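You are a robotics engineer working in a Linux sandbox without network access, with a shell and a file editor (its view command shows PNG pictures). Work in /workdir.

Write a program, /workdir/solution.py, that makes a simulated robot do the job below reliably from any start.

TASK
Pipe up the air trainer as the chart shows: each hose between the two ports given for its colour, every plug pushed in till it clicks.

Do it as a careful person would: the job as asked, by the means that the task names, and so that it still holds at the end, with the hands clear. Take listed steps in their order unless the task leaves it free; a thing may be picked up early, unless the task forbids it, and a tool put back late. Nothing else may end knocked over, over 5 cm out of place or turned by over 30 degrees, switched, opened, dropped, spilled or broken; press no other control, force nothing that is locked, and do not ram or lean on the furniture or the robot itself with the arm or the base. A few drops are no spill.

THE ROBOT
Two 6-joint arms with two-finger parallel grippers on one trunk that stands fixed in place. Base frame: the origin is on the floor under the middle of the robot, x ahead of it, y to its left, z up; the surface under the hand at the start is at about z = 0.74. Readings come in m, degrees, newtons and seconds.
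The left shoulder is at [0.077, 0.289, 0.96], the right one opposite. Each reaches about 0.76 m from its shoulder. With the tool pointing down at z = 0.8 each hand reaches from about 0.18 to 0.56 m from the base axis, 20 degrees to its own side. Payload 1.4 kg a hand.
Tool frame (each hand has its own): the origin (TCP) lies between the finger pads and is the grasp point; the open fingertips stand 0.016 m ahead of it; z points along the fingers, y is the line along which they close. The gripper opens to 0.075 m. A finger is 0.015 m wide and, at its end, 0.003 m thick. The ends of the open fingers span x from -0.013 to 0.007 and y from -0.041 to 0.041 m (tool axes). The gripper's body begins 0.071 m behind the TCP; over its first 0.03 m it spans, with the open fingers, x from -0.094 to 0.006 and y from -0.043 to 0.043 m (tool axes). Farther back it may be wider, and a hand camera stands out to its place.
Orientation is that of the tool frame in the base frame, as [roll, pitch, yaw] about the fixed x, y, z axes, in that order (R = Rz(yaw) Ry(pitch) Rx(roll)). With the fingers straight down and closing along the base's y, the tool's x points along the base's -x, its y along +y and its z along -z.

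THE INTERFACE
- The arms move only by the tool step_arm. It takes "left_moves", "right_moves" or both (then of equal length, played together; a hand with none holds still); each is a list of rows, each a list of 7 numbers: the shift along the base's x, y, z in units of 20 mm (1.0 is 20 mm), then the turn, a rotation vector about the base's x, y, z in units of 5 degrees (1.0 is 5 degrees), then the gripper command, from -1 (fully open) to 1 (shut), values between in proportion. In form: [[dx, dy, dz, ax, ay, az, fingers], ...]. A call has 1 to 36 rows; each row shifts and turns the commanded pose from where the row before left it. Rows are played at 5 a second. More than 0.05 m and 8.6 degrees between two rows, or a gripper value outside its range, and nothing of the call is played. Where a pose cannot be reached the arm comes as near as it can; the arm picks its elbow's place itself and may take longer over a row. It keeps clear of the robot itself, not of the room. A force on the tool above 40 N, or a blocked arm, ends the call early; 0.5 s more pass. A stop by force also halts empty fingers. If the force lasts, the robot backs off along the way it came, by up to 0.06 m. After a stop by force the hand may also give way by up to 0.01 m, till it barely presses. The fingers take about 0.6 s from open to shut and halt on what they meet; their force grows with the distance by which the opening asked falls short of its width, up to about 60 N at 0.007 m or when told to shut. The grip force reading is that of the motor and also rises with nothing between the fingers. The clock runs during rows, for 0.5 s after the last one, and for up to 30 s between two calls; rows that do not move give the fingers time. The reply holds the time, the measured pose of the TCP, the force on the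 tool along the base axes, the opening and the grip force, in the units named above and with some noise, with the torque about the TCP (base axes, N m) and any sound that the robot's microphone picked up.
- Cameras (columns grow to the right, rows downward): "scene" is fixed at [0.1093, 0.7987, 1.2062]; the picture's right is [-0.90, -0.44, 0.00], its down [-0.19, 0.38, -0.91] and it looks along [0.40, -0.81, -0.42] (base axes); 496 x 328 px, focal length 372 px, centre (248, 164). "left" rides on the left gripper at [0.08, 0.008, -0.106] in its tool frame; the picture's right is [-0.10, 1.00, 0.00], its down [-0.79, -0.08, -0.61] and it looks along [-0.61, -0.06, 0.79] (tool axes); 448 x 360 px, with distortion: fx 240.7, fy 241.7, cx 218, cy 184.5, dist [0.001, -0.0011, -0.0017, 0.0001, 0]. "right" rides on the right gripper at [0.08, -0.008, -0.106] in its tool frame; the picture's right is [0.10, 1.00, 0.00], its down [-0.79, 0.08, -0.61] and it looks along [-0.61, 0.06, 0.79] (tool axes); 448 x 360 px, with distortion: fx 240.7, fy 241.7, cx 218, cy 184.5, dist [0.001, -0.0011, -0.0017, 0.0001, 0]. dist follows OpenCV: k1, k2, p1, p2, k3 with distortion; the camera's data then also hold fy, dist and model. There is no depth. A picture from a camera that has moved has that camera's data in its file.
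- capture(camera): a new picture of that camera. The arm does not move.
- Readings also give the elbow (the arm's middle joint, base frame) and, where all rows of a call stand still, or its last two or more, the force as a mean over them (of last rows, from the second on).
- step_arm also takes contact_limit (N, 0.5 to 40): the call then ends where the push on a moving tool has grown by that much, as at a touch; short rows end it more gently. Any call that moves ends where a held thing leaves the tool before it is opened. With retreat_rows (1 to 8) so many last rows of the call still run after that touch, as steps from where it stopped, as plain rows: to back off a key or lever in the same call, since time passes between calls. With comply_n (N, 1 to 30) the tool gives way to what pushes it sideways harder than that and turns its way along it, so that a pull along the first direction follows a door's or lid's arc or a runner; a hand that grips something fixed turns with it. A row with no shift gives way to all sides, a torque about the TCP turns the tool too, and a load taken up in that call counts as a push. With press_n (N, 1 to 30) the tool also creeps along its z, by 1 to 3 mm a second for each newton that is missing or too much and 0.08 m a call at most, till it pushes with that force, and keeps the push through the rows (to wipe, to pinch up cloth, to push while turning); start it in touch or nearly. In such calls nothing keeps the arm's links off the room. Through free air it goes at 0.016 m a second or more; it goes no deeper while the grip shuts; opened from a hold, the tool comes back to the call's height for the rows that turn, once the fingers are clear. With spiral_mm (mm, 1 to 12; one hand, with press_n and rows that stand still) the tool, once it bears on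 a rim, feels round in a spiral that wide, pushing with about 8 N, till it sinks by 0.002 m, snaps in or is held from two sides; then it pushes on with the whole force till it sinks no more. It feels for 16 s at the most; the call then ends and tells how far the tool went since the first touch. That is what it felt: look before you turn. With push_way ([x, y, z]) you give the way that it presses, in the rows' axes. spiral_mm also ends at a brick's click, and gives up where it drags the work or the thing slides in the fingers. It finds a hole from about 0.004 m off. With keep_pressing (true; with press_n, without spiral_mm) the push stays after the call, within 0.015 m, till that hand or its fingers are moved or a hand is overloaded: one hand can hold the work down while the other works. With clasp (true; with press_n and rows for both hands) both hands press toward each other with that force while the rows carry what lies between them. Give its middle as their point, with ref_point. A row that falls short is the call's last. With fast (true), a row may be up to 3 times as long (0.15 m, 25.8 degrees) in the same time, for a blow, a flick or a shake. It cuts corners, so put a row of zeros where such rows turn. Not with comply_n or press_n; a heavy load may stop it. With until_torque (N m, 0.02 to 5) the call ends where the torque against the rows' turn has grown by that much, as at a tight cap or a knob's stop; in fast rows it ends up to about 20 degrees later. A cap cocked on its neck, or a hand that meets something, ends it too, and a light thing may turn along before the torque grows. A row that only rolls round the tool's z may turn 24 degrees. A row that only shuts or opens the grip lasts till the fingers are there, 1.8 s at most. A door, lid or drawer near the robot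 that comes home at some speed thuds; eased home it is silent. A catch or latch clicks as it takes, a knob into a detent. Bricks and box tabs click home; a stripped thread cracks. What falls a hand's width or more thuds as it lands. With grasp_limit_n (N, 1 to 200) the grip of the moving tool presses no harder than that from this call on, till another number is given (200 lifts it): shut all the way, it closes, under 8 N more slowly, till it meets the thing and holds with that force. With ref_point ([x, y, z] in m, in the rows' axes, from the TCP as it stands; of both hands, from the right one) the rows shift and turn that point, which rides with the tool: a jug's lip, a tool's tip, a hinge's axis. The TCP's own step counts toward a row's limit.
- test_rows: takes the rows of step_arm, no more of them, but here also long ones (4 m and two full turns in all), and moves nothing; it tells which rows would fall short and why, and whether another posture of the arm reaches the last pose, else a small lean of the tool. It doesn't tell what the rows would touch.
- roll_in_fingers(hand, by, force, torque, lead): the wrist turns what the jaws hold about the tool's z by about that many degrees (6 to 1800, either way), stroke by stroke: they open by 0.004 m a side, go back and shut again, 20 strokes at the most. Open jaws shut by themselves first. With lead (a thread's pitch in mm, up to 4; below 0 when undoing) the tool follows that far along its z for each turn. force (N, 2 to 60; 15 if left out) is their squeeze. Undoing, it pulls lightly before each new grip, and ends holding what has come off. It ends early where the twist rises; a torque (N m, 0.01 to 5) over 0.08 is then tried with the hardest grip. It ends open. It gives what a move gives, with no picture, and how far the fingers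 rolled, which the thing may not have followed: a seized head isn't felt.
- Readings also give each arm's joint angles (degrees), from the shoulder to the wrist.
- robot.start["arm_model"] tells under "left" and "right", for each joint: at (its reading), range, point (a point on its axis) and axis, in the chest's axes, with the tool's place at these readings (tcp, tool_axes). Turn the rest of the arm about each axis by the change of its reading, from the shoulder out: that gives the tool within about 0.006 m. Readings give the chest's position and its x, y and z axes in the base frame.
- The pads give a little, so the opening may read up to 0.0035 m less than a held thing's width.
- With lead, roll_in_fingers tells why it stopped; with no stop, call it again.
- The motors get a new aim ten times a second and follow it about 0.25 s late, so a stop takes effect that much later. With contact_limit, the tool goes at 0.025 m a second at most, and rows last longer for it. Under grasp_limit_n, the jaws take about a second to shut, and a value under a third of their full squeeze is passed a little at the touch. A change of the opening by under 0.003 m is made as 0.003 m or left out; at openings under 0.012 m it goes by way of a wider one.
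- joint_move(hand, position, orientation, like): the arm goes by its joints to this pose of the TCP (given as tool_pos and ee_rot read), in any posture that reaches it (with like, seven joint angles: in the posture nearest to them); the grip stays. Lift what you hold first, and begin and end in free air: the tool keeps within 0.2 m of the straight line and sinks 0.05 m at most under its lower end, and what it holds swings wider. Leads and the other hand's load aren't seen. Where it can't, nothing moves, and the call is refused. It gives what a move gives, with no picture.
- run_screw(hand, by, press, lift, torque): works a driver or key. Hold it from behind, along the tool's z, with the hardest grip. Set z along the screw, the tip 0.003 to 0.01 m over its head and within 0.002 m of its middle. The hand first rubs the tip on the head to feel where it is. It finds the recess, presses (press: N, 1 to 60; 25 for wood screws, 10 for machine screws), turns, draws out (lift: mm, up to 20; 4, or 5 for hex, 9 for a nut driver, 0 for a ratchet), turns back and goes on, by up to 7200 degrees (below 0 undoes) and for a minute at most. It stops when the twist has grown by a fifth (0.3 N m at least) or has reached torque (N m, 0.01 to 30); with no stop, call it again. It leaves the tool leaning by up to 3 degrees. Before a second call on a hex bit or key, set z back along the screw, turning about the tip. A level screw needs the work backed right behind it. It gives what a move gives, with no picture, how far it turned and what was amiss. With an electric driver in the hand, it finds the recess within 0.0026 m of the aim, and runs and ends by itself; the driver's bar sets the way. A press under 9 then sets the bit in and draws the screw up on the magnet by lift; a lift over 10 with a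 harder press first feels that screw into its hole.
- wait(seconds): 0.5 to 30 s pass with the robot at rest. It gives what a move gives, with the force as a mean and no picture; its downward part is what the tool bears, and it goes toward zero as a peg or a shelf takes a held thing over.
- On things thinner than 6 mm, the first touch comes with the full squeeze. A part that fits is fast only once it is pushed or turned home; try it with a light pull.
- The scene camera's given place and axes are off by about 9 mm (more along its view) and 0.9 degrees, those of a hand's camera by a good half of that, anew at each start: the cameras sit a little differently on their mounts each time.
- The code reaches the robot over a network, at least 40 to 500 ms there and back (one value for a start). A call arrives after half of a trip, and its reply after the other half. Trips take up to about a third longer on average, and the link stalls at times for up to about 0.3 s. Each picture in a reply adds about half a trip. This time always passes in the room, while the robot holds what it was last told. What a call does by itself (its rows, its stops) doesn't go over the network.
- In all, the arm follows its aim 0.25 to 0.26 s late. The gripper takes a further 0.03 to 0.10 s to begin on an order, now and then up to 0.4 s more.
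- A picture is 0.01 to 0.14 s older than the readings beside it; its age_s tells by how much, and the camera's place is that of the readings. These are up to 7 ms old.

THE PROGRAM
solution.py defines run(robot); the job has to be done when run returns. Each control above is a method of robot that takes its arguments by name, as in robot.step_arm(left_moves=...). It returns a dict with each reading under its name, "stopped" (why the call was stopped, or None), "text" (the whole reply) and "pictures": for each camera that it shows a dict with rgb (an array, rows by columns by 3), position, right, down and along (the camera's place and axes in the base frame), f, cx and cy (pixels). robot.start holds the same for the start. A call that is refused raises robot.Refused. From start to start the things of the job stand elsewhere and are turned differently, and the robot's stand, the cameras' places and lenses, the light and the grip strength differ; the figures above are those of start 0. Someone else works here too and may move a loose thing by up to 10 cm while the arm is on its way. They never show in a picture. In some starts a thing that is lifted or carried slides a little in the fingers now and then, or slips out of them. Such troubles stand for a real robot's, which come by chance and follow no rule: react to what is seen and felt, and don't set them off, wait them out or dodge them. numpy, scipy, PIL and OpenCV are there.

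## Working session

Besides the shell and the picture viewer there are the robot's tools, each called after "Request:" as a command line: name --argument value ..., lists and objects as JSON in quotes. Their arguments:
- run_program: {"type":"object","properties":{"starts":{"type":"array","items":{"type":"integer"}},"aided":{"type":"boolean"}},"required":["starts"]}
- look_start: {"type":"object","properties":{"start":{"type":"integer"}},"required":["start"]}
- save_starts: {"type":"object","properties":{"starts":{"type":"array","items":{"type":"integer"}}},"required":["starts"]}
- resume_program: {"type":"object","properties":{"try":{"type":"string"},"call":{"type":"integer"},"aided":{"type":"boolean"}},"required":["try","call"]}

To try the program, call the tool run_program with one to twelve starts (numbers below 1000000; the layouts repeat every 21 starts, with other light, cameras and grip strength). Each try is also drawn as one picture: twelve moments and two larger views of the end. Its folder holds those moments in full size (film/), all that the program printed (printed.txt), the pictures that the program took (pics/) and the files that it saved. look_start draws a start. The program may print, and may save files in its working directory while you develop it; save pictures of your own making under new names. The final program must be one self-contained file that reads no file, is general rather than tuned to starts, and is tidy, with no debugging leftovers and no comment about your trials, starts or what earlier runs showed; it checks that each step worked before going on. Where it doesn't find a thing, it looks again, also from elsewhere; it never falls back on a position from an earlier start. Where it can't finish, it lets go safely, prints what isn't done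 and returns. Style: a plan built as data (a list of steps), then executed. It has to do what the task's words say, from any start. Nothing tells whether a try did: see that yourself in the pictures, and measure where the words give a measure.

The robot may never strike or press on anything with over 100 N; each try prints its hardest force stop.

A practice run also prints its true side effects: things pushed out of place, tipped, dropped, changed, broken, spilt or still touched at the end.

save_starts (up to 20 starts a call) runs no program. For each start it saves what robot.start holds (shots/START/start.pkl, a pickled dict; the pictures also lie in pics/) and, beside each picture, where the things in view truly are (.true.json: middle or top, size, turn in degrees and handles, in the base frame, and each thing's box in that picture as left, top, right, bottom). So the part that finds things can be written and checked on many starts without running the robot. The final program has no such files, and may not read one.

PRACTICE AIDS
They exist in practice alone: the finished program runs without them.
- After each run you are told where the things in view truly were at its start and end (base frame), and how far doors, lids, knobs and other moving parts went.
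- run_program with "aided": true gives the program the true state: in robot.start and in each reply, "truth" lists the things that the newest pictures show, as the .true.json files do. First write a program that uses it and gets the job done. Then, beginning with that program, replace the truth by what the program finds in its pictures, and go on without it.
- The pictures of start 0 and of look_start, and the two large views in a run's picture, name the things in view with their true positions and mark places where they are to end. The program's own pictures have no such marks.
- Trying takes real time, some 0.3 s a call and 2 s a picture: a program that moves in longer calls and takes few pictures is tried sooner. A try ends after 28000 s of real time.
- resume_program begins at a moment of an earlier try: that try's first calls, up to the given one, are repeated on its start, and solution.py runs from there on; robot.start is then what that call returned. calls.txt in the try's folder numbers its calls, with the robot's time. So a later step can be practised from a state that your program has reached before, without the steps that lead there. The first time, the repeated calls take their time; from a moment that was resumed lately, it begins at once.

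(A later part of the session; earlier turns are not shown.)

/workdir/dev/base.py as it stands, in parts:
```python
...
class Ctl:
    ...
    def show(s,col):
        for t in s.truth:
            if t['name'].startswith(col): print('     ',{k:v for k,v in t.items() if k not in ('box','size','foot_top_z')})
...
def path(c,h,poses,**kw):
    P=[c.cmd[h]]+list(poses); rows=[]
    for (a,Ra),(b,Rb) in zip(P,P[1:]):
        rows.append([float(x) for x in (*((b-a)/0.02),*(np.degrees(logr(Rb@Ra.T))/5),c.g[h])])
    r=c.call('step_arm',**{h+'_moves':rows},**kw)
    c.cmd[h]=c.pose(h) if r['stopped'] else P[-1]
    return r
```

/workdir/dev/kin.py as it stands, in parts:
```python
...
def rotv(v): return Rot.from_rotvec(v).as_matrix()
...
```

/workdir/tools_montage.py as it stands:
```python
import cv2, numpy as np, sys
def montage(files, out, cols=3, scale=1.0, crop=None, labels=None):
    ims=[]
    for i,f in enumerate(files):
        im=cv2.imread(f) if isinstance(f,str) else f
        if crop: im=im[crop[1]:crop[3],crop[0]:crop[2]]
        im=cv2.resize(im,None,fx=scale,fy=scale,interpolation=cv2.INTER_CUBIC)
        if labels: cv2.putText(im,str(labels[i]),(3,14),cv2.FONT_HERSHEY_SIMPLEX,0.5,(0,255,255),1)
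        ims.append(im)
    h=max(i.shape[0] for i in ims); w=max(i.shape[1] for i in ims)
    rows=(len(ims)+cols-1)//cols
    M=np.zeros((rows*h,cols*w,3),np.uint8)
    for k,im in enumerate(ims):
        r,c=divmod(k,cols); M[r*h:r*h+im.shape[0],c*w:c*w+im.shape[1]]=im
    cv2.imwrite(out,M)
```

```bash
cd /workdir; python3 - <<'E'
from tools_montage import *
import json,glob
P='runs/012_start3/pics/'
a=cv2.imread(P+'005_left.png')[0:220,0:300]; b=cv2.imread(P+'006_right.png')[0:220,90:448]
c=cv2.imread(P+'010_right.png')[0:150,0:420]; d=cv2.imread(P+'012_left.png')[0:150,0:330]
montage([a,b,c,d],'tmp/m1.png',2,2.4)
for f in sorted(glob.glob('shots/*/pics/000_left.json'))[:14]:
    j=json.load(open(f)); print(j['f'],j['fy'],j['cx'],j['cy'],j['dist'])
E
```

```text
240.7 241.7 218.0 184.5 [0.001, -0.0011, -0.0017, 0.0001, 0]
240.7 241.7 218.0 184.5 [0.001, -0.0011, -0.0017, 0.0001, 0]
240.7 241.7 218.0 184.5 [0.001, -0.0011, -0.0017, 0.0001, 0]
240.7 241.7 218.0 184.5 [0.001, -0.0011, -0.0017, 0.0001, 0]
240.7 241.7 218.0 184.5 [0.001, -0.0011, -0.0017, 0.0001, 0]
240.7 241.7 218.0 184.5 [0.001, -0.0011, -0.0017, 0.0001, 0]
240.7 241.7 218.0 184.5 [0.001, -0.0011, -0.0017, 0.0001, 0]
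240.7 241.7 218.0 184.5 [0.001, -0.0011, -0.0017, 0.0001, 0]
240.7 241.7 218.0 184.5 [0.001, -0.0011, -0.0017, 0.0001, 0]
240.7 241.7 218.0 184.5 [0.001, -0.0011, -0.0017, 0.0001, 0]
240.7 241.7 218.0 184.5 [0.001, -0.0011, -0.0017, 0.0001, 0]
240.7 241.7 218.0 184.5 [0.001, -0.0011, -0.0017, 0.0001, 0]
240.7 241.7 218.0 184.5 [0.001, -0.0011, -0.0017, 0.0001, 0]
240.7 241.7 218.0 184.5 [0.001, -0.0011, -0.0017, 0.0001, 0]
```

View /workdir/tmp/m1.png

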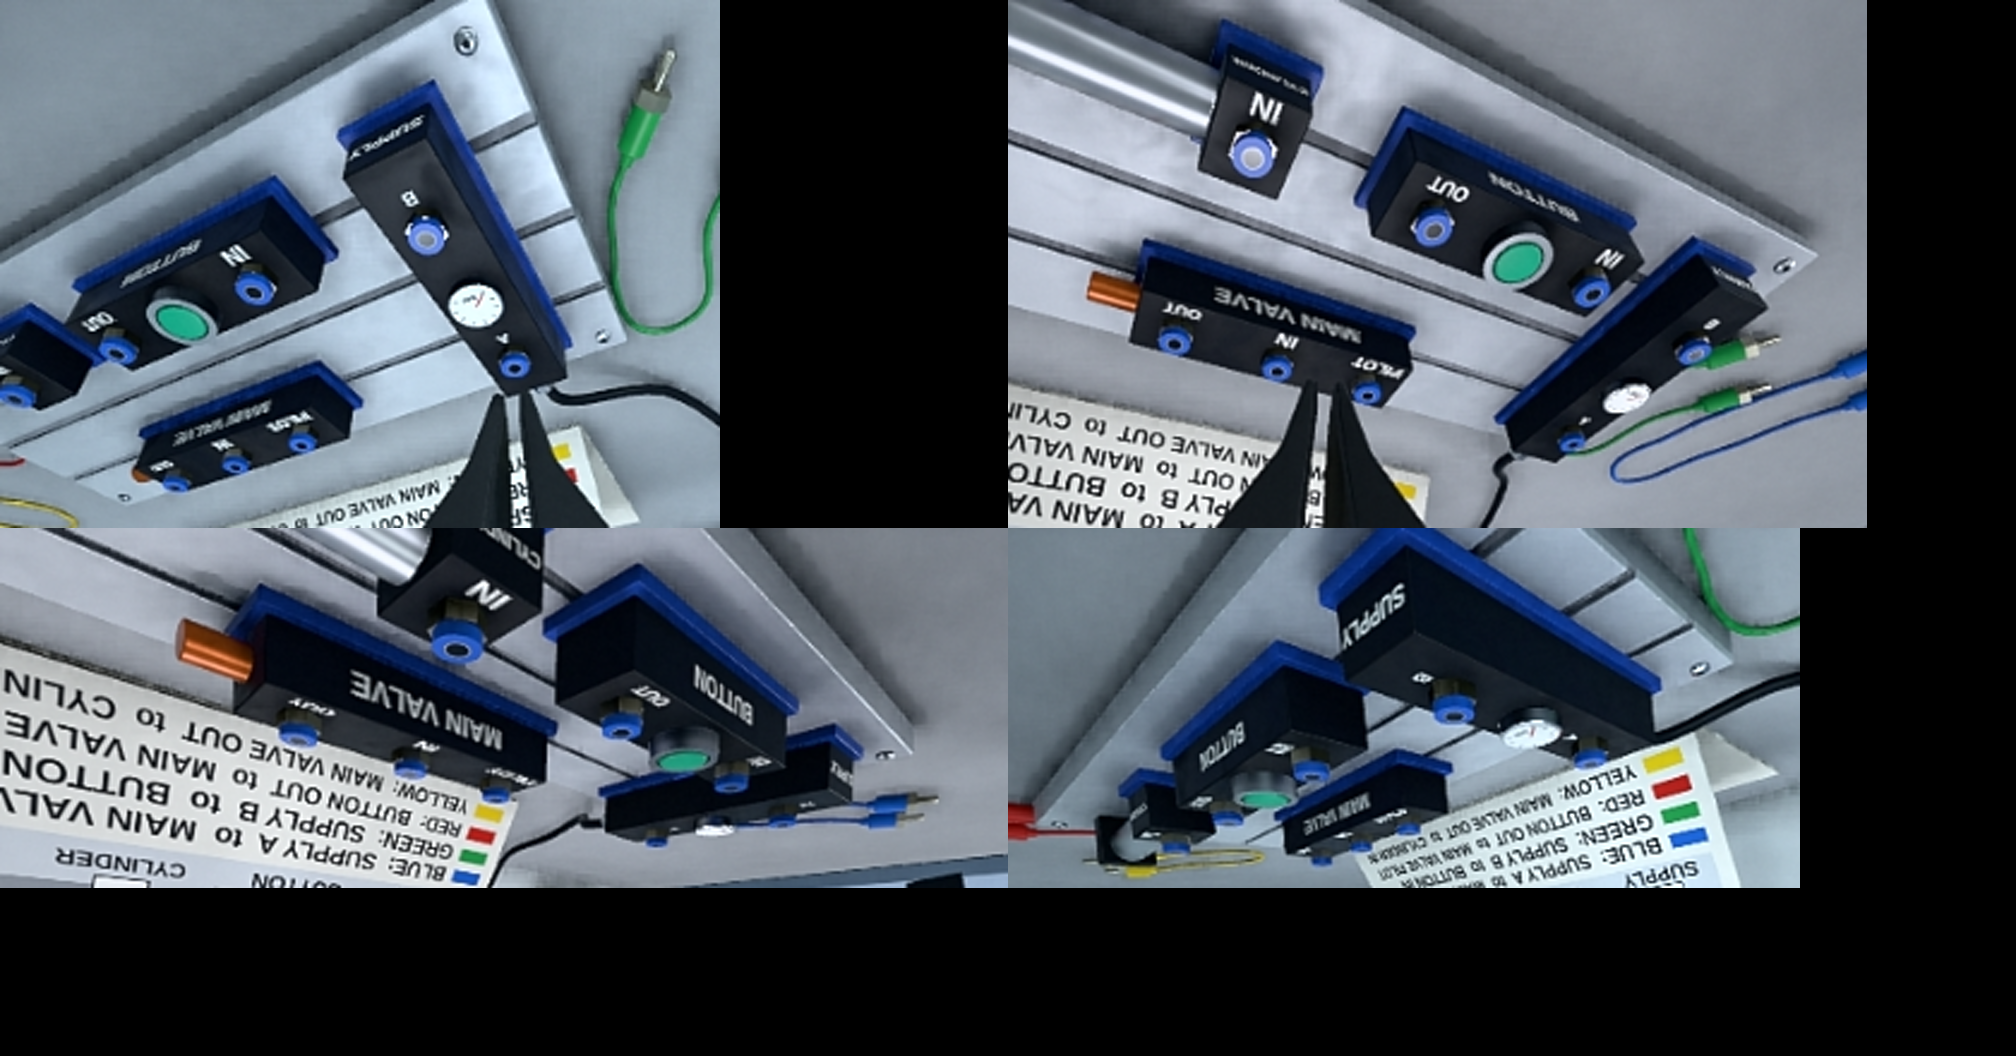

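```bash
cd /workdir; cat > dev/ba1.py <<'E'
import sys; sys.path.insert(0,'dev')
from kin import *
import json
from scipy.optimize import least_squares
P='runs/012_start3/pics/'
org={'005_left':(0,0,0,0),'006_right':(1008,0,90,0),'010_right':(0,528,0,0),'012_left':(1008,528,0,0)}
obs={'005_left':dict(B=(427,239),A=(514,366),G=(475,305),btn=(184,321),bI=(254,291),bO=(119,353),mP=(301,442),mI=(235,465),mO=(178,483),C=(17,396),
  s00=(344,178),s01=(427,136),s11=(566,378),s10=(507,396),S00=(337,133),S01=(434,88),S11=(572,345),b11=(320,287),B01=(277,180),B11=(339,259),B00=(74,284),P11=(626,339),m11=(351,438),M11=(363,404),M01=(320,366),M00=(139,432),sc1=(466,42),sc2=(602,337),sc3=(124,496)),
 '006_right':dict(C=(1253,159),bO=(1434,231),bI=(1592,293),btn=(1519,263),mO=(1175,343),mI=(1277,369),mP=(1367,393),B=(1694,354),A=(1572,442),G=(1627,398),
  c10=(1198,171),c11=(1279,199),c01=(1314,108),c00=(1226,76),C00=(1220,22),C01=(1323,71),b10=(1371,234),b00=(1410,163),b01=(1643,260),B00=(1407,110),B10=(1354,194),B01=(1636,221),m10=(1129,339),m01=(1414,369),M00=(1143,241),M01=(1416,329),S10=(1494,415),S00=(1697,240),s10=(1516,452),s01=(1768,309),s11=(1558,463),P01=(1818,256),sc1=(1784,266)),
 '010_right':dict(C=(458,648),bO=(622,729),bI=(731,783),btn=(684,762),mO=(299,738),mI=(411,772),mP=(496,798),c10=(379,614),B00=(638,571),B10=(545,632),B01=(796,714),b10=(558,696),b01=(784,766),m10=(234,699),m01=(545,784),M00=(261,593),M01=(556,734),P01=(912,752),sc1=(885,755)),
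 '012_left':dict(B=(1454,714),A=(1591,759),G=(1532,735),btn=(1264,800),bI=(1312,776),bO=(1227,821),s00=(1343,660),s01=(1410,622),s11=(1654,736),S00=(1322,600),S11=(1660,690),B01=(1279,650),b11=(1367,745),P11=(1732,662),sc2=(1698,668),M11=(1451,772),M01=(1394,758),m11=(1446,810))}
cams={k:json.load(open(P+k+'.json')) for k in obs}
for k in obs:
    o=org[k]; obs[k]={n:((u-o[0]+.5)/2.4-.5+o[2],(v-o[1]+.5)/2.4-.5+o[3]) for n,(u,v) in obs[k].items()}
par=dict(Ax=.575,Bx=.485,sy=.17,Gx=.535,Gz=.8,btz=.802,bI=.085,bO=-.005,C=-.088,mx=.58,mP=.02,mI=-.035,mO=-.09,zb=.79,zB=.765,zP=.76,
 sx0=.455,sx1=.6,sy0=.152,sy1=.188,bx0=.455,bx1=.495,by0=-.02,by1=.1,mx0=.56,mx1=.6,my0=-.11,my1=.04,cx0=.455,cx1=.495,cy0=-.105,cy1=-.07,rim=.004,Px0=.435,Px1=.625,Py1=.225,sc=.012)
N=list(par); zc=.802
def pts(x):
    p=dict(zip(N,x)); D=dict(A=(p['Ax'],p['sy'],zc),B=(p['Bx'],p['sy'],zc),G=(p['Gx'],p['sy'],p['Gz']),btn=(.475,.04,p['btz']),bI=(.475,p['bI'],zc),bO=(.475,p['bO'],zc),C=(.475,p['C'],zc),mP=(p['mx'],p['mP'],zc),mI=(p['mx'],p['mI'],zc),mO=(p['mx'],p['mO'],zc))
    for b in 'sbmc':
        for i in (0,1):
            for j in (0,1):
                D[f'{b}{i}{j}']=(p[f'{b}x{i}'],p[f'{b}y{j}'],p['zb']); D[f'{b.upper()}{i}{j}']=(p[f'{b}x{i}']+(2*i-1)*p['rim'],p[f'{b}y{j}']+(2*j-1)*p['rim'],p['zB'])
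    D['P11']=(p['Px1'],p['Py1'],p['zP']);D['P01']=(p['Px0'],p['Py1'],p['zP'])
    D['sc1']=(p['Px0']+p['sc'],p['Py1']-p['sc'],p['zP']+.001);D['sc2']=(p['Px1']-p['sc'],p['Py1']-p['sc'],p['zP']+.001);D['sc3']=(p['Px1']-p['sc'],-p['Py1']+p['sc'],p['zP']+.001)
    return D,p
def res(x,v=False):
    D,p=pts(x); r=[]
    for i,k in enumerate(obs):
        j=cams[k]; e=x[len(N)+6*i:][:6]; R=rotv(e[3:])@np.array([j['right'],j['down'],j['along']]).T; c=np.array(j['position'])+e[:3]
        for n,uv in obs[k].items():
            q=R.T@(np.array(D[n])-c); d=(np.array([j['f']*q[0]/q[2]+j['cx'],j['fy']*q[1]/q[2]+j['cy']])-uv); r+=list(d/0.7)
            if v and np.hypot(*d)>1.2: print(k,n,d.round(1))
        r+=list(e[:3]/0.01)+list(e[3:]/0.06)
    r+=[(p['sy']-.17)/1e-4]+list((x[:len(N)]-list(par.values()))/0.05)
    return np.array(r)
s=least_squares(res,np.r_[list(par.values()),np.zeros(6*len(obs))],x_scale=0.01,loss='soft_l1')
print({k:round(v*1e3,1) for k,v in pts(s.x)[1].items()}); res(s.x,True)
for i,k in enumerate(obs): e=s.x[len(N)+6*i:][:6]; print(k,np.round(e[:3]*1e3,1),np.round(np.degrees(e[3:]),1))
E
python3 dev/ba1.py | sed 's/np.float64//g'
```

```text
{'Ax': (574.4), 'Bx': (485.3), 'sy': (170.0), 'Gx': (529.3), 'Gz': (799.5), 'btz': (801.7), 'bI': (84.2), 'bO': (-5.2), 'C': (-85.1), 'mx': (579.5), 'mP': (19.6), 'mI': (-35.2), 'mO': (-89.8), 'zb': (790.9), 'zB': (763.6), 'zP': (757.8), 'sx0': (452.3), 'sx1': (607.0), 'sy0': (150.4), 'sy1': (189.2), 'bx0': (456.8), 'bx1': (492.8), 'by0': (-24.1), 'by1': (103.8), 'mx0': (561.2), 'mx1': (597.5), 'my0': (-110.8), 'my1': (40.3), 'cx0': (456.1), 'cx1': (494.2), 'cy0': (-101.4), 'cy1': (-68.5), 'rim': (4.1), 'Px0': (429.8), 'Px1': (628.7), 'Py1': (223.9), 'sc': (11.9)}
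005_left mO [-1.   0.8]
005_left S00 [0.6 1.3]
005_left B11 [ 0.1 -1.7]
005_left m11 [-1.  -1.1]
006_right c11 [-1.3  0.4]
006_right c01 [-0.4  1.6]
006_right c00 [ 0.2 -1.2]
006_right b00 [ 2.1 -1.4]
006_right B00 [-1.8  0.4]
006_right B10 [-0.1  3. ]
006_right S10 [0.5 1.8]
006_right s10 [-1.5 -1.4]
006_right s11 [-1.3 -1.5]
010_right bI [-0.2  1.3]
010_right B00 [-0.   2.2]
010_right B01 [ 0.7 -1.1]
010_right b10 [-0.4  1.5]
010_right m10 [-0.1  3.7]
010_right m01 [ 0.5 -1.7]
010_right M01 [ 0.9 -1.3]
012_left A [-0.5  1.2]
012_left s00 [0.3 6. ]
012_left s01 [1.4 0.4]
012_left s11 [0.2 2.4]
012_left S00 [-1.4 -1.1]
012_left m11 [0.3 1.2]
005_left [-13.8  48.6   1.6] [-0.3 -3.4  2. ]
006_right [-8.9 46.7 -4.7] [ 4.6 -1.1 -1.8]
010_right [-5.7 44.8  1.9] [ 3.6 -0.7  0.9]
012_left [-11.5  50.5   4.5] [-0.4 -2.5  2.5]
```

```bash
cd /workdir; mkdir -p src; cat > src/a_geom.py <<'E'
import cv2
import numpy as np
from scipy.spatial.transform import Rotation

UP = np.array([0.0, 0.0, 1.0])


# ---------------------------------------------------------------- geometry

def rotv(v):
    return Rotation.from_rotvec(v).as_matrix()


def logr(R):
    return Rotation.from_matrix(R).as_rotvec()


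def norm(v):
    return np.linalg.norm(v, axis=-1)


def unit(v):
    v = np.asarray(v, float)
    return v / norm(v)[..., None]


def dot(a, b):
    return (a * b).sum(-1)


def wrap(a):
    return (a + np.pi) % (2 * np.pi) - np.pi


def heading(deg):
    """Level unit vector at that azimuth."""
    a = np.radians(deg)
    return np.stack([np.cos(a), np.sin(a), np.zeros_like(a)], -1)


def azimuth(v):
    return np.degrees(np.arctan2(v[..., 1], v[..., 0]))


def tool(az, lean):
    """Tool axes with the fingers leaning from straight down toward the azimuth az (degrees)."""
    return rotv(UP * np.radians(az)) @ rotv([0, -np.radians(lean), 0]) @ np.diag([-1.0, 1.0, -1.0])


class Pose:
    """A rigid frame: origin p and axes R."""

    def __init__(self, p, R):
        self.p, self.R = np.asarray(p, float), np.asarray(R, float)

    def __call__(self, points):
        return np.asarray(points) @ self.R.T + self.p

    def __mul__(self, other):
        return Pose(self(other.p), self.R @ other.R)

    def __add__(self, shift):
        return Pose(self.p + shift, self.R)

    def inv(self):
        return Pose(-self.R.T @ self.p, self.R.T)

    def nudged(self, step):
        """Shifted by step[:3] and turned by step[3:] in its own axes."""
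        return self * Pose(step[:3], rotv(step[3:]))

E
cat > src/c_view.py <<'E'

# ---------------------------------------------------------------- pictures

class View:
    """A white-balanced picture and its lens."""

    def __init__(self, picture):
        rgb = picture["rgb"].astype(np.float32)
        level = rgb.mean(2)
        grey = (level > 70) & (level < 240) & (np.ptp(rgb, axis=2) < 0.35 * level)
        white = np.median(rgb[:180][grey[:180]], axis=0) if grey[:180].sum() > 500 else np.full(3, 150.0)
        self.rgb = rgb * np.float32(white.mean() / white)
        self.size = np.array(rgb.shape[1::-1])
        self.focal = np.array([picture["f"], picture.get("fy", picture["f"])])
        self.centre = np.array([picture["cx"], picture["cy"]])
        self.dist = picture.get("dist", [0] * 5)
        axes = np.array([picture["right"], picture["down"], picture["along"]]).T
        self.pose = Pose(picture["position"], Rotation.from_matrix(axes).as_matrix())

    def _bend(self, xy):
        k1, k2, p1, p2, k3 = self.dist
        x, y = xy[..., 0], xy[..., 1]
        r = np.minimum(x * x + y * y, 2.0)
        radial = r * (k1 + r * (k2 + r * k3))
        return np.stack([x * radial + 2 * p1 * x * y + p2 * (r + 2 * x * x),
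                         y * radial + 2 * p2 * x * y + p1 * (r + 2 * y * y)], -1)

    def pixels(self, points):
        """Where points given in the camera's frame show."""
        xy = points[..., :2] / np.maximum(points[..., 2:], 0.01)
        return (xy + self._bend(np.clip(xy, -2, 2))) * self.focal + self.centre

    def rays(self, uv):
        xy = (np.asarray(uv, float) - self.centre) / self.focal
        return np.concatenate([xy - self._bend(xy), np.ones_like(xy[..., :1])], -1)

    def inside(self, uv, margin=3):
        return np.all((uv > margin) & (uv < self.size - 1 - margin), -1)


def sample(image, uv):
    """The image's values at a two-dimensional array of pixel positions."""
    uv = np.float32(uv)
    return cv2.remap(image, uv[..., 0], uv[..., 1], cv2.INTER_LINEAR, borderMode=cv2.BORDER_REPLICATE)

E
cat > src/d_board.py <<'E'

# ---------------------------------------------------------------- the trainer

# Its own frame: origin on the table under the plate's middle, x to the rear, y toward the supply.
PORT_Z = 0.062
PORTS = {name: np.array([x / 1000, y / 1000, PORT_Z]) for name, (x, y) in {
    "supply A": (45, 170), "supply B": (-45, 170), "button IN": (-55, 85), "button OUT": (-55, -5),
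    "cylinder IN": (-55, -85), "main valve PILOT": (50, 20), "main valve IN": (50, -35),
    "main valve OUT": (50, -90)}.items()}
BLACK, NAVY, COLLAR, METAL, TEAL, WHITE, GREY = (
    (25, 25, 30), (15, 35, 120), (45, 95, 205), (170, 170, 175), (45, 190, 150), (240, 240, 240), (140, 140, 140))


def box(x0, x1, y0, y1):
    return np.array([[x0, y0], [x1, y0], [x1, y1], [x0, y1]], float)


def disc(x, y, radius, sides=16):
    return heading(np.arange(sides) * 360 / sides)[:, :2] * radius + [x, y]


DIM = dict(zP=18, zB=24, zb=52, rim=4, sx0=-77.5, sx1=77.5, sy0=151, sy1=189, bx0=-73, bx1=-37, by0=-24, by1=104,
           mx0=32, mx1=68, my0=-110, my1=40, cx0=-74, cx1=-36, cy0=-101, cy1=-69, rc=7, zc0=58, zc1=62, zt=62, rt=11, rr=14.5, zr=60, rg=12, zg=60,
           g0=-50, g1=0, g2=50, gw=1.2, px=100, py=225, ex0=-74, ex1=-36, ey0=-193, ey1=-180, **{k + a: v[i] * 1000 for k, v in PORTS.items() for i, a in enumerate('xy')})


def trainer_parts(D=DIM):
    """Upright prisms (outline, bottom, top in mm; colour; whether its edges are worth looking for)."""
    parts = [(box(-D['px'], D['px'], -D['py'], D['py']), 0, D['zP'], METAL, False)]
    parts += [(box(D[g] - D['gw'], D[g] + D['gw'], -D['py'], D['py']), D['zP'], D['zP'] + 0.05, (60, 60, 65), True) for g in ('g0', 'g1', 'g2')]
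    for b in 'sbmc':
        x0, x1, y0, y1 = (D[b + k] for k in ('x0', 'x1', 'y0', 'y1'))
        r = D['rim']
        parts += [(box(x0 - r, x1 + r, y0 - r, y1 + r), D['zP'], D['zB'], NAVY, True), (box(x0, x1, y0, y1), D['zB'], D['zb'], BLACK, True)]
    for k in PORTS:
        x, y = D[k + 'x'], D[k + 'y']
        parts += [(disc(x, y, 7.5, 8), D['zb'], D['zc0'], (50, 50, 40), False), (disc(x, y, D['rc']), D['zc0'], D['zc1'], COLLAR, True)]
    parts += [(disc(-55, 40, D['rr']), D['zb'], D['zr'], (110, 115, 120), False), (disc(-55, 40, D['rt']), D['zr'], D['zt'], TEAL, True),
              (disc(0, 170, D['rg'] + 1), D['zb'], D['zg'] - 0.1, (70, 70, 75), False), (disc(0, 170, D['rg']), D['zg'] - 0.1, D['zg'], WHITE, True),
              (box(-69, -41, -180, D['cy0']), 24, 50, METAL, False), (box(D['ex0'], D['ex1'], D['ey0'], D['ey1']), D['zP'], D['zb'], BLACK, True),
              (box(43, 57, -132, D['my0']), 31, 45, (190, 100, 50), False)]
    return parts


def hue_features(rgb):
    """Brightness and two colour contrasts."""
    return np.float32(rgb) @ np.float32([[0.33, 0.33, 0.33], [-0.7, -0.3, 1.0], [-0.7, 1.0, -0.3]]).T


class Trainer:
    """The trainer's shape, and the camera's pose found from its outlines in a picture."""

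    def __init__(self, parts=None, counts=None):
        parts = parts or trainer_parts()
        self.planes, edges = [], []
        self.counts = []
        for index, (outline, z0, z1, _, wanted) in enumerate(parts):
            low, high = (np.c_[outline, np.full(len(outline), z)] / 1000 for z in (z0, z1))
            sides = unit(np.cross(np.roll(low, -1, 0) - low, UP))
            self.planes.append(np.r_[np.c_[sides, dot(sides, low)], [[0, 0, 1, z1 / 1000], [0, 0, -1, -z0 / 1000]]])
            for i in range(len(outline) if wanted else 0):
                for a, b, other in ((low[i - 1], low[i], -UP), (high[i - 1], high[i], UP), (low[i], high[i], sides[i])):
                    n = counts[len(self.counts)] if counts else int(round(norm(b - a) / (0.002 if len(outline) > 4 else 0.004)))
                    self.counts.append(n)
                    edges += [np.r_[a + (b - a) * (k + 0.5) / n, unit(b - a), sides[i - 1], other, index] for k in range(n)]
        edges = np.array(edges)
        self.points, self.along, self.face1, self.face2 = np.split(edges[:, :12], 4, 1)
        self.part = edges[:, 12].astype(int)
        self.colours = hue_features([part[3] for part in parts] + [GREY])

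    def first_hit(self, origin, rays):
        """Index of the part that each ray meets first, -1 for none."""
        best, hit = np.full(len(rays), np.inf), np.full(len(rays), -1)
        for index, planes in enumerate(self.planes):
            slope = rays @ planes[:, :3].T + 1e-12
            t = (planes[:, 3] - planes[:, :3] @ origin) / slope
            enter, leave = np.where(slope < 0, t, 0).max(1), np.where(slope > 0, t, np.inf).min(1)
            nearer = (enter < leave) & (enter < best)
            best[nearer], hit[nearer] = enter[nearer], index
        return hit

    def outline(self, view, camera):
        """Visible outline points: their index, pixel, outward normal and the colour step across them."""
        sight = self.points - camera.p
        local = sight @ camera.R
        uv = view.pixels(local)
        keep = np.flatnonzero((dot(self.face1, sight) * dot(self.face2, sight) < 0) & (local[:, 2] > 0.03)
                              & view.inside(uv) & ~view.behind_hand(uv))
        uv, local = uv[keep], local[keep]
        normal = unit(view.pixels(local + 1e-4 * self.along[keep] @ camera.R) - uv)[:, ::-1] * [1, -1]
        outward = view.pixels(local + 1e-4 * (self.face1[keep] + self.face2[keep]) @ camera.R) - uv
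        normal *= np.sign(dot(normal, outward))[:, None]
        inner, outer = (self.first_hit(camera.p, view.rays(uv + normal * d) @ camera.R.T) for d in (-0.7, 1.5))
        step = self.colours[outer] - self.colours[inner]
        good = (inner == self.part[keep]) & (norm(step) > 50)
        return keep[good], uv[good], normal[good], unit(step[good])

    def search(self, view, camera, reach=48):
        """Camera poses, turned from the given one, at which the outlines best lie on the picture's edges."""
        _, uv, normal, step = self.outline(view, camera)
        if len(uv) < 40:
            return []
        smooth = cv2.GaussianBlur(hue_features(view.rgb), (0, 0), 2.0)
        slopes = np.dstack([cv2.Sobel(smooth, cv2.CV_32F, *d) / 8 for d in ((1, 0), (0, 1))])
        slopes /= 6 + norm(slopes)[..., None]
        wanted = np.c_[step * normal[:, :1], step * normal[:, 1:]]
        local = view.rays(uv)[::2]
        turns = np.arange(-reach, reach + 1, 3) / view.focal[0]
        grid = np.array([[a, b, c] for a in turns for b in turns for c in np.radians([-5, -2.5, 0, 2.5, 5])])
        at = np.round(view.pixels(local @ rotv(grid))).astype(int)
        score = (dot(slopes[np.clip(at[..., 1], 0, view.size[1] - 1), np.clip(at[..., 0], 0, view.size[0] - 1)], wanted[::2])
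                 * view.inside(at)).sum(1)
        found = []
        for _ in range(3):
            best = grid[score.argmax()]
            found.append(camera.nudged(np.r_[0, 0, 0, best]))
            score[norm((grid - best)[:, :2]) < 0.04] = -np.inf
        return found

    def edges(self, view, features, camera, reach):
        """For each outline point, the offset (pixels) of the best matching edge along its normal."""
        index, uv, normal, step = self.outline(view, camera)
        if len(index) < 20:
            return index, uv, normal, np.zeros(len(index)), np.zeros(len(index))
        t = np.arange(-reach - 1.5, reach + 1.6, 0.5)
        profile = dot(sample(features, uv[:, None] + normal[:, None] * t[:, None]), step[:, None])
        slope, t = profile[:, 4:] - profile[:, :-4], t[2:-2]
        peaks = (slope[:, 1:-1] >= slope[:, :-2]) & (slope[:, 1:-1] > slope[:, 2:])
        worth = peaks * np.tanh(slope[:, 1:-1] / 45) * np.exp(-0.5 * (t[1:-1] / reach) ** 2)
        k, rows = worth.argmax(1) + 1, np.arange(len(uv))
        a, b, c = (slope[rows, k + d] for d in (-1, 0, 1))
        offset = t[k] + 0.25 * np.clip((c - a) / np.maximum(2 * b - a - c, 1e-6), -1, 1)
        return index, uv, normal, offset, np.where(worth.max(1) > 0.2, np.tanh(b / 45), 0)

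    def refine(self, view, camera, prior):
        """Pulls the outlines onto the edges; gives the pose, the share of outline that fits and its length."""
        features = cv2.GaussianBlur(hue_features(view.rgb), (0, 0), 0.6)
        stiffness = np.diag(1 / np.r_[[0.015] * 3, [0.08] * 3] ** 2)
        for reach in (8, 6, 4, 3, 2, 2):
            index, uv, normal, offset, weight = self.edges(view, features, camera, reach)
            if len(index) < 20:
                return camera, 0.0, 0
            points = self.points[index]
            J = np.array([dot(view.pixels(camera.nudged(e * 1e-5).inv()(points)) - uv, normal) / 1e-5 for e in np.eye(6)]).T
            drift = np.r_[camera.R.T @ (camera.p - prior.p), logr(prior.R.T @ camera.R)]
            step = np.zeros(6)
            for _ in range(5):
                w = weight / (1 + ((offset - J @ step) / (0.3 * reach)) ** 2) ** 2
                step = np.linalg.solve(J.T * w @ J + stiffness, J.T * w @ offset - stiffness @ drift)
            camera = camera.nudged(step)
        fits = (np.abs(offset - J @ step) < 1) & (weight > 0.3)
        return camera, fits.mean(), int(fits.sum())

    def locate(self, view, guess, reach=48):
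        """The camera's pose in the trainer's frame, with the share and count of outline points that fit."""
        results = [self.refine(view, camera, guess) for camera in self.search(view, guess, reach)]
        return max(results, key=lambda r: r[1] * r[2] ** 0.5, default=(guess, 0.0, 0))

E
cat > dev/lib.py <<'E'
import sys,glob,pickle,json,time,os
os.chdir('/workdir'); sys.path.insert(0,'/workdir')
from tools_montage import montage
def load_src(ns,upto='z'):
    for f in sorted(glob.glob('src/*.py')):
        if os.path.basename(f)[0]<=upto: exec(compile(open(f).read(),f,'exec'),ns)
def log_pics(path):
    """(name, hand, picture, last reading, truth)"""
    L=pickle.load(open(path,'rb')); last=L[0][2]; out=[]
    for i,(n,kw,r) in enumerate(L):
        if 'left_tool_pos' in r: last=r
        for h,p in r.get('pictures',{}).items():
            if h!='scene': out.append((path.split('/')[1]+'_%d%s'%(i,h[0]),h,p,last,r.get('truth')))
    return out
E
cat > dev/t_board.py <<'E'
from lib import *
load_src(globals(),'d')
def mk(p,last,h):
    v=View(p); w=last[h+'_opening']
    v.behind_hand=lambda uv:(uv[...,1]>145)&(np.abs(uv[...,0]-222)<w*830+18+(uv[...,1]-145)*0.75)
    return v
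def overlay(T,v,cam,s=2):
    im=cv2.resize(np.clip(v.rgb,0,255).astype(np.uint8)[:,:,::-1],None,fx=s,fy=s,interpolation=cv2.INTER_CUBIC)
    for u in T.outline(v,cam)[1]: cv2.circle(im,tuple(np.round((u+.5)*s-.5).astype(int)),1,(0,0,255),-1)
    return im
if __name__=='__main__':
    T=Trainer(); ims=[]; labs=[]; res=[]
    for f in sorted(glob.glob('runs/012*/log.pkl'))+['runs/004_start0/log.pkl','runs/011_start0/log.pkl']:
        P=log_pics(f); y0=[t for t in P[0][4] if 'button' in t['name']][0]['centre'][1]-0.04
        B=Pose([0.53,y0,0.74],np.eye(3))
        for n,h,p,last,tr in P:
            v=mk(p,last,h); g=B.inv()*v.pose; t=time.time()
            cam,share,cnt=T.locate(v,g)
            print(n,'%.2f %4d'%(share,cnt),np.round((cam.p-g.p)*1e3,1),np.round(np.degrees(logr(g.R.T@cam.R)),1),'%.1fs'%(time.time()-t))
            cv2.imwrite('tmp/b_%s.png'%n,overlay(T,v,cam)); res.append((n,h,p,last,g,(cam.p,cam.R),share,cnt))
    pickle.dump([(n,h,p,last,(g.p,g.R),c,s,k) for n,h,p,last,g,c,s,k in res],open('tmp/board.pkl','wb'))
E
cd dev && python3 t_board.py
```

```text
012_start1_0r 0.93   95 [-3.5 -3.7  0.4] [-1.  -0.7 -0.8] 0.2s
012_start1_0l 0.72  110 [ 7.9 19.5 -4.9] [-0.3 -4.2  1. ] 0.2s
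012_start1_2l 0.82  708 [-3.8  3.2 -6.3] [-1.6 -1.4  1.2] 0.8s
012_start1_3r 0.69  277 [-4.7 -2.3  5.3] [ 0.8 -0.3  0. ] 0.3s
012_start1_5l 0.62  636 [-2.8  1.8 -3.3] [-1.  -1.6  1.1] 0.9s
012_start1_6r 0.68  642 [-6.9  2.7  7.4] [ 0.4 -0.9 -1.4] 0.9s
012_start1_8l 0.63  118 [-2.1  1.4 -1.1] [-0.8 -2.1  1.2] 0.2s
012_start1_9r 0.74  572 [-13.   -3.8   1.5] [ 1.1 -1.  -0.4] 0.7s
012_start1_11l 0.82  537 [-1.9  1.7 -1.2] [-1.  -1.2  2. ] 0.6s
012_start1_12r 0.68  220 [-13.   -0.3  -1.3] [ 0.4 -1.2 -1. ] 0.4s
012_start13_0r 1.00   48 [-3.7 -4.5 -0.8] [ 1.1 -2.4 -5.9] 0.1s
012_start13_0l 0.95  310 [-6.4 -3.8 -5.8] [-0.4 -0.6 -0.6] 0.3s
012_start13_2l 0.80  627 [-5.8 -1.1 -6.3] [ 0.1 -0.2 -0. ] 0.7s
012_start13_3r 0.71  402 [ 2.4 -4.2  3.7] [ 4.5  1.4 -3.5] 0.5s
012_start13_5l 0.67  744 [-1.4  6.6 -6. ] [ 0.6 -0.6 -0.1] 1.0s
012_start13_6r 0.69  650 [ 2.4 -5.7  2.5] [ 4.2  0.8 -4.8] 0.8s
012_start13_8l 0.66  156 [-4.9  2.  -9.1] [0.6 1.1 1.7] 0.2s
012_start13_9r 0.78  558 [  1.8 -10.6  -2.4] [ 5.3  1.4 -2.6] 0.8s
012_start13_11l 0.78  617 [-0.1  4.1 -7.1] [ 1.  -0.1 -0.5] 0.7s
012_start13_12r 0.61  236 [ -1.2 -12.   -3.4] [ 5.3  1.3 -5. ] 0.3s
012_start19_0r 0.92  249 [ 0.6  5.2 -4.3] [-1.  -0.4  0.2] 0.3s
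012_start19_0l 0.71  168 [ 8.3 14.6  9.2] [ 1.1 -3.5  0.5] 0.2s
012_start19_2l 0.83  678 [-7.1 -1.5  3. ] [-0.8 -1.2 -0.1] 0.8s
012_start19_3r 0.78  411 [ 1.2 -4.2 -7.4] [-0.8  0.4  1.2] 0.4s
012_start19_5l 0.69  770 [-4.3  5.2  3.9] [-0.2 -2.1 -0.3] 0.9s
012_start19_6r 0.77  759 [ 0.1  2.8 -8.2] [-1.1  0.1  0.6] 0.9s
012_start19_8l 0.63  152 [-12.    1.3  -4.1] [-0.8 -1.1  1.2] 0.2s
012_start19_9r 0.84  653 [-0.3  4.5 -0.8] [-0.5 -0.1 -0. ] 0.7s
012_start19_11l 0.79  610 [-6.7  6.   1.5] [-0.2 -1.2  0. ] 0.8s
012_start19_12r 0.67  194 [-1.1 -0.4  2.6] [-0.1 -0.1  0. ] 0.3s
012_start3_0r 0.90  325 [-10.    4.   -4.2] [-2.5  0.8  4.9] 0.3s
012_start3_0l 0.86  260 [-11.2   4.6   2.3] [-2.6  3.3  0.7] 0.3s
012_start3_2l 0.85  359 [-12.6   0.3   0.3] [-3.2  2.7  0.4] 0.4s
012_start3_3r 0.83  667 [-7.1 -2.3 -6.8] [-3.7  0.8  4.7] 0.8s
012_start3_5l 0.79  791 [-13.3  -0.9  -4.7] [-3.6  2.2 -0.3] 0.8s
012_start3_6r 0.74  732 [-7.8 -4.8 -7.2] [-2.9  1.1  4.4] 0.8s
012_start3_8l 0.66  142 [-14.   -3.8   1.7] [-3.  2. -1.] 0.3s
012_start3_9r 0.86  621 [-6.  -4.4 -0.9] [-3.3  0.7  2.2] 0.8s
012_start3_11l 0.89  711 [-12.    2.9   0.3] [-2.6  2.5  1.3] 0.8s
012_start3_12r 0.72  199 [-2.8 -9.4  1.7] [-2.1  1.6  3.4] 0.3s
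012_start4_0r 0.95  122 [ 0.3 -0.9  4.8] [ 0.8  0.4 -2.3] 0.2s
012_start4_0l 0.69   83 [-7.4 10.9 -2. ] [-4.  -3.4 -2.2] 0.2s
012_start4_2l 0.81  455 [-17.1   0.5  -9.5] [-6.4  2.1 -0.2] 0.6s
012_start4_3r 0.74  519 [-5.8  4.   5.2] [ 1.6  0.8 -1.2] 0.6s
012_start4_5l 0.69  762 [-15.2  -1.3 -10.3] [-6.4  0.9 -0.7] 1.1s
012_start4_6r 0.70  682 [-2.2 -3.1  6.4] [ 1.6  1.1 -1.8] 0.8s
012_start4_8l 0.78   99 [-8.4 -5.8  2.1] [-5.8  0.5 -1.9] 0.2s
012_start4_9r 0.81  623 [-6.5 -5.6  0.6] [ 2.1  1.  -1.4] 0.8s
012_start4_11l 0.80  593 [-9.4 -0.7  2.4] [-5.1  1.3  2.3] 0.7s
012_start4_12r 0.72  248 [-7.9 -9.1  2.8] [ 2.9  1.2 -2.1] 0.3s
012_start9_0r 0.91  167 [-4.3 -1.2  7.2] [-0.2 -0.2 -1.3] 0.2s
012_start9_0l 0.72  109 [ 0.5 13.8 -3.9] [-2.3 -2.6 -0.8] 0.2s
012_start9_2l 0.87  496 [-8.9  0.6 -5. ] [-3.4  1.4 -0. ] 0.7s
012_start9_3r 0.74  504 [-2.2 -4.2 -2.9] [-0.2  1.1  0.1] 0.5s
012_start9_5l 0.76  852 [-8.2  0.2 -4.9] [-3.3  0.4 -0.2] 1.0s
012_start9_6r 0.70  681 [ 2.4 -8.3 -3.2] [-0.2  1.2 -0.5] 1.0s
012_start9_8l 0.71  124 [-12.8  -6.3   3.8] [-2.8  1.4 -0.3] 0.2s
012_start9_9r 0.79  610 [ 3.5 -6.4 -1.3] [ 0.3  1.1 -0.7] 0.8s
012_start9_11l 0.85  655 [-7.3  0.3  2.4] [-2.5  1.1  1.4] 0.8s
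012_start9_12r 0.76  232 [  1.  -10.7  -3. ] [-0.4  1.3 -1.6] 0.3s
004_start0_0r 0.92  163 [-1.9 13.   0.5] [-0.8  0.2  1.7] 0.2s
004_start0_0l 0.70   98 [ 5.3 13.2 -0.8] [-0.  -0.4 -1. ] 0.2s
004_start0_4l 0.67  189 [ 6.7 13.4  0.3] [-0.1  0.1 -0.6] 0.3s
004_start0_7l 0.79  301 [ -7.7 -11.7  -5.4] [-2.4  3.1 -1.1] 0.4s
004_start0_9l 0.70  327 [-4.5 -4.5 -8.4] [-1.4  1.6 -1.5] 0.5s
004_start0_11l 0.61  322 [-3.1 -3.5 -7.9] [-1.6  1.5 -1.1] 0.5s
004_start0_13l 0.64  475 [-1.2 -6.  -5. ] [-0.3  1.8 -1.3] 0.8s
004_start0_15l 0.61  290 [-5.4 -2.  -3.9] [ 0.5  1.8 -1. ] 0.7s
004_start0_17l 0.61  298 [-2.2 -3.5 -4.6] [-0.3  2.2 -0.5] 0.6s
004_start0_19l 0.77  127 [-6.8 -5.5 -1.7] [-1.9  2.9 -1.3] 0.2s
004_start0_21l 0.00    0 [0. 0. 0.] [0. 0. 0.] 0.0s
004_start0_24r 0.87  279 [  4.8   4.9 -13.8] [-1.6  1.7  1.9] 0.3s
004_start0_26r 0.76  310 [  1.6   4.8 -10. ] [-1.3  1.5  2.1] 0.4s
004_start0_28r 0.79  501 [-5.3  4.7  0.6] [-0.6  0.4  1.6] 0.7s
011_start0_0r 0.92  163 [-1.9 13.   0.5] [-0.8  0.2  1.7] 0.2s
011_start0_0l 0.70   98 [ 5.3 13.2 -0.8] [-0.  -0.4 -1. ] 0.2s
011_start0_6l 0.00    0 [0. 0. 0.] [0. 0. 0.] 0.0s
011_start0_11l 0.69  307 [-0.7 -3.2 -2. ] [-0.9  1.6 -1. ] 0.5s
011_start0_12r 0.78  320 [-10.7   3.2   2.9] [-1.3 -0.  -0.1] 0.6s
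011_start0_18l 0.66  325 [-2.6 -1.7 -2.1] [-0.8  1.7 -1. ] 0.6s
011_start0_19r 0.77  318 [-10.6   3.1   2.9] [-1.3 -0.  -0.1] 0.5s
011_start0_52l 0.52  190 [-2.  -1.9 -1.3] [-0.7  1.6 -1.1] 0.5s
011_start0_53r 0.79  327 [-10.2   2.5   3. ] [-1.3 -0.  -0. ] 0.5s
```

```bash
cd /workdir; python3 -c "
from tools_montage import *
montage(['tmp/b_%s.png'%n for n in ['012_start3_5l','012_start1_5l','012_start3_8l','012_start3_9r','011_start0_11l','011_start0_18l']],'tmp/m1.png',2,1.1,crop=(0,0,896,400))"
```

```text
(no output)
```

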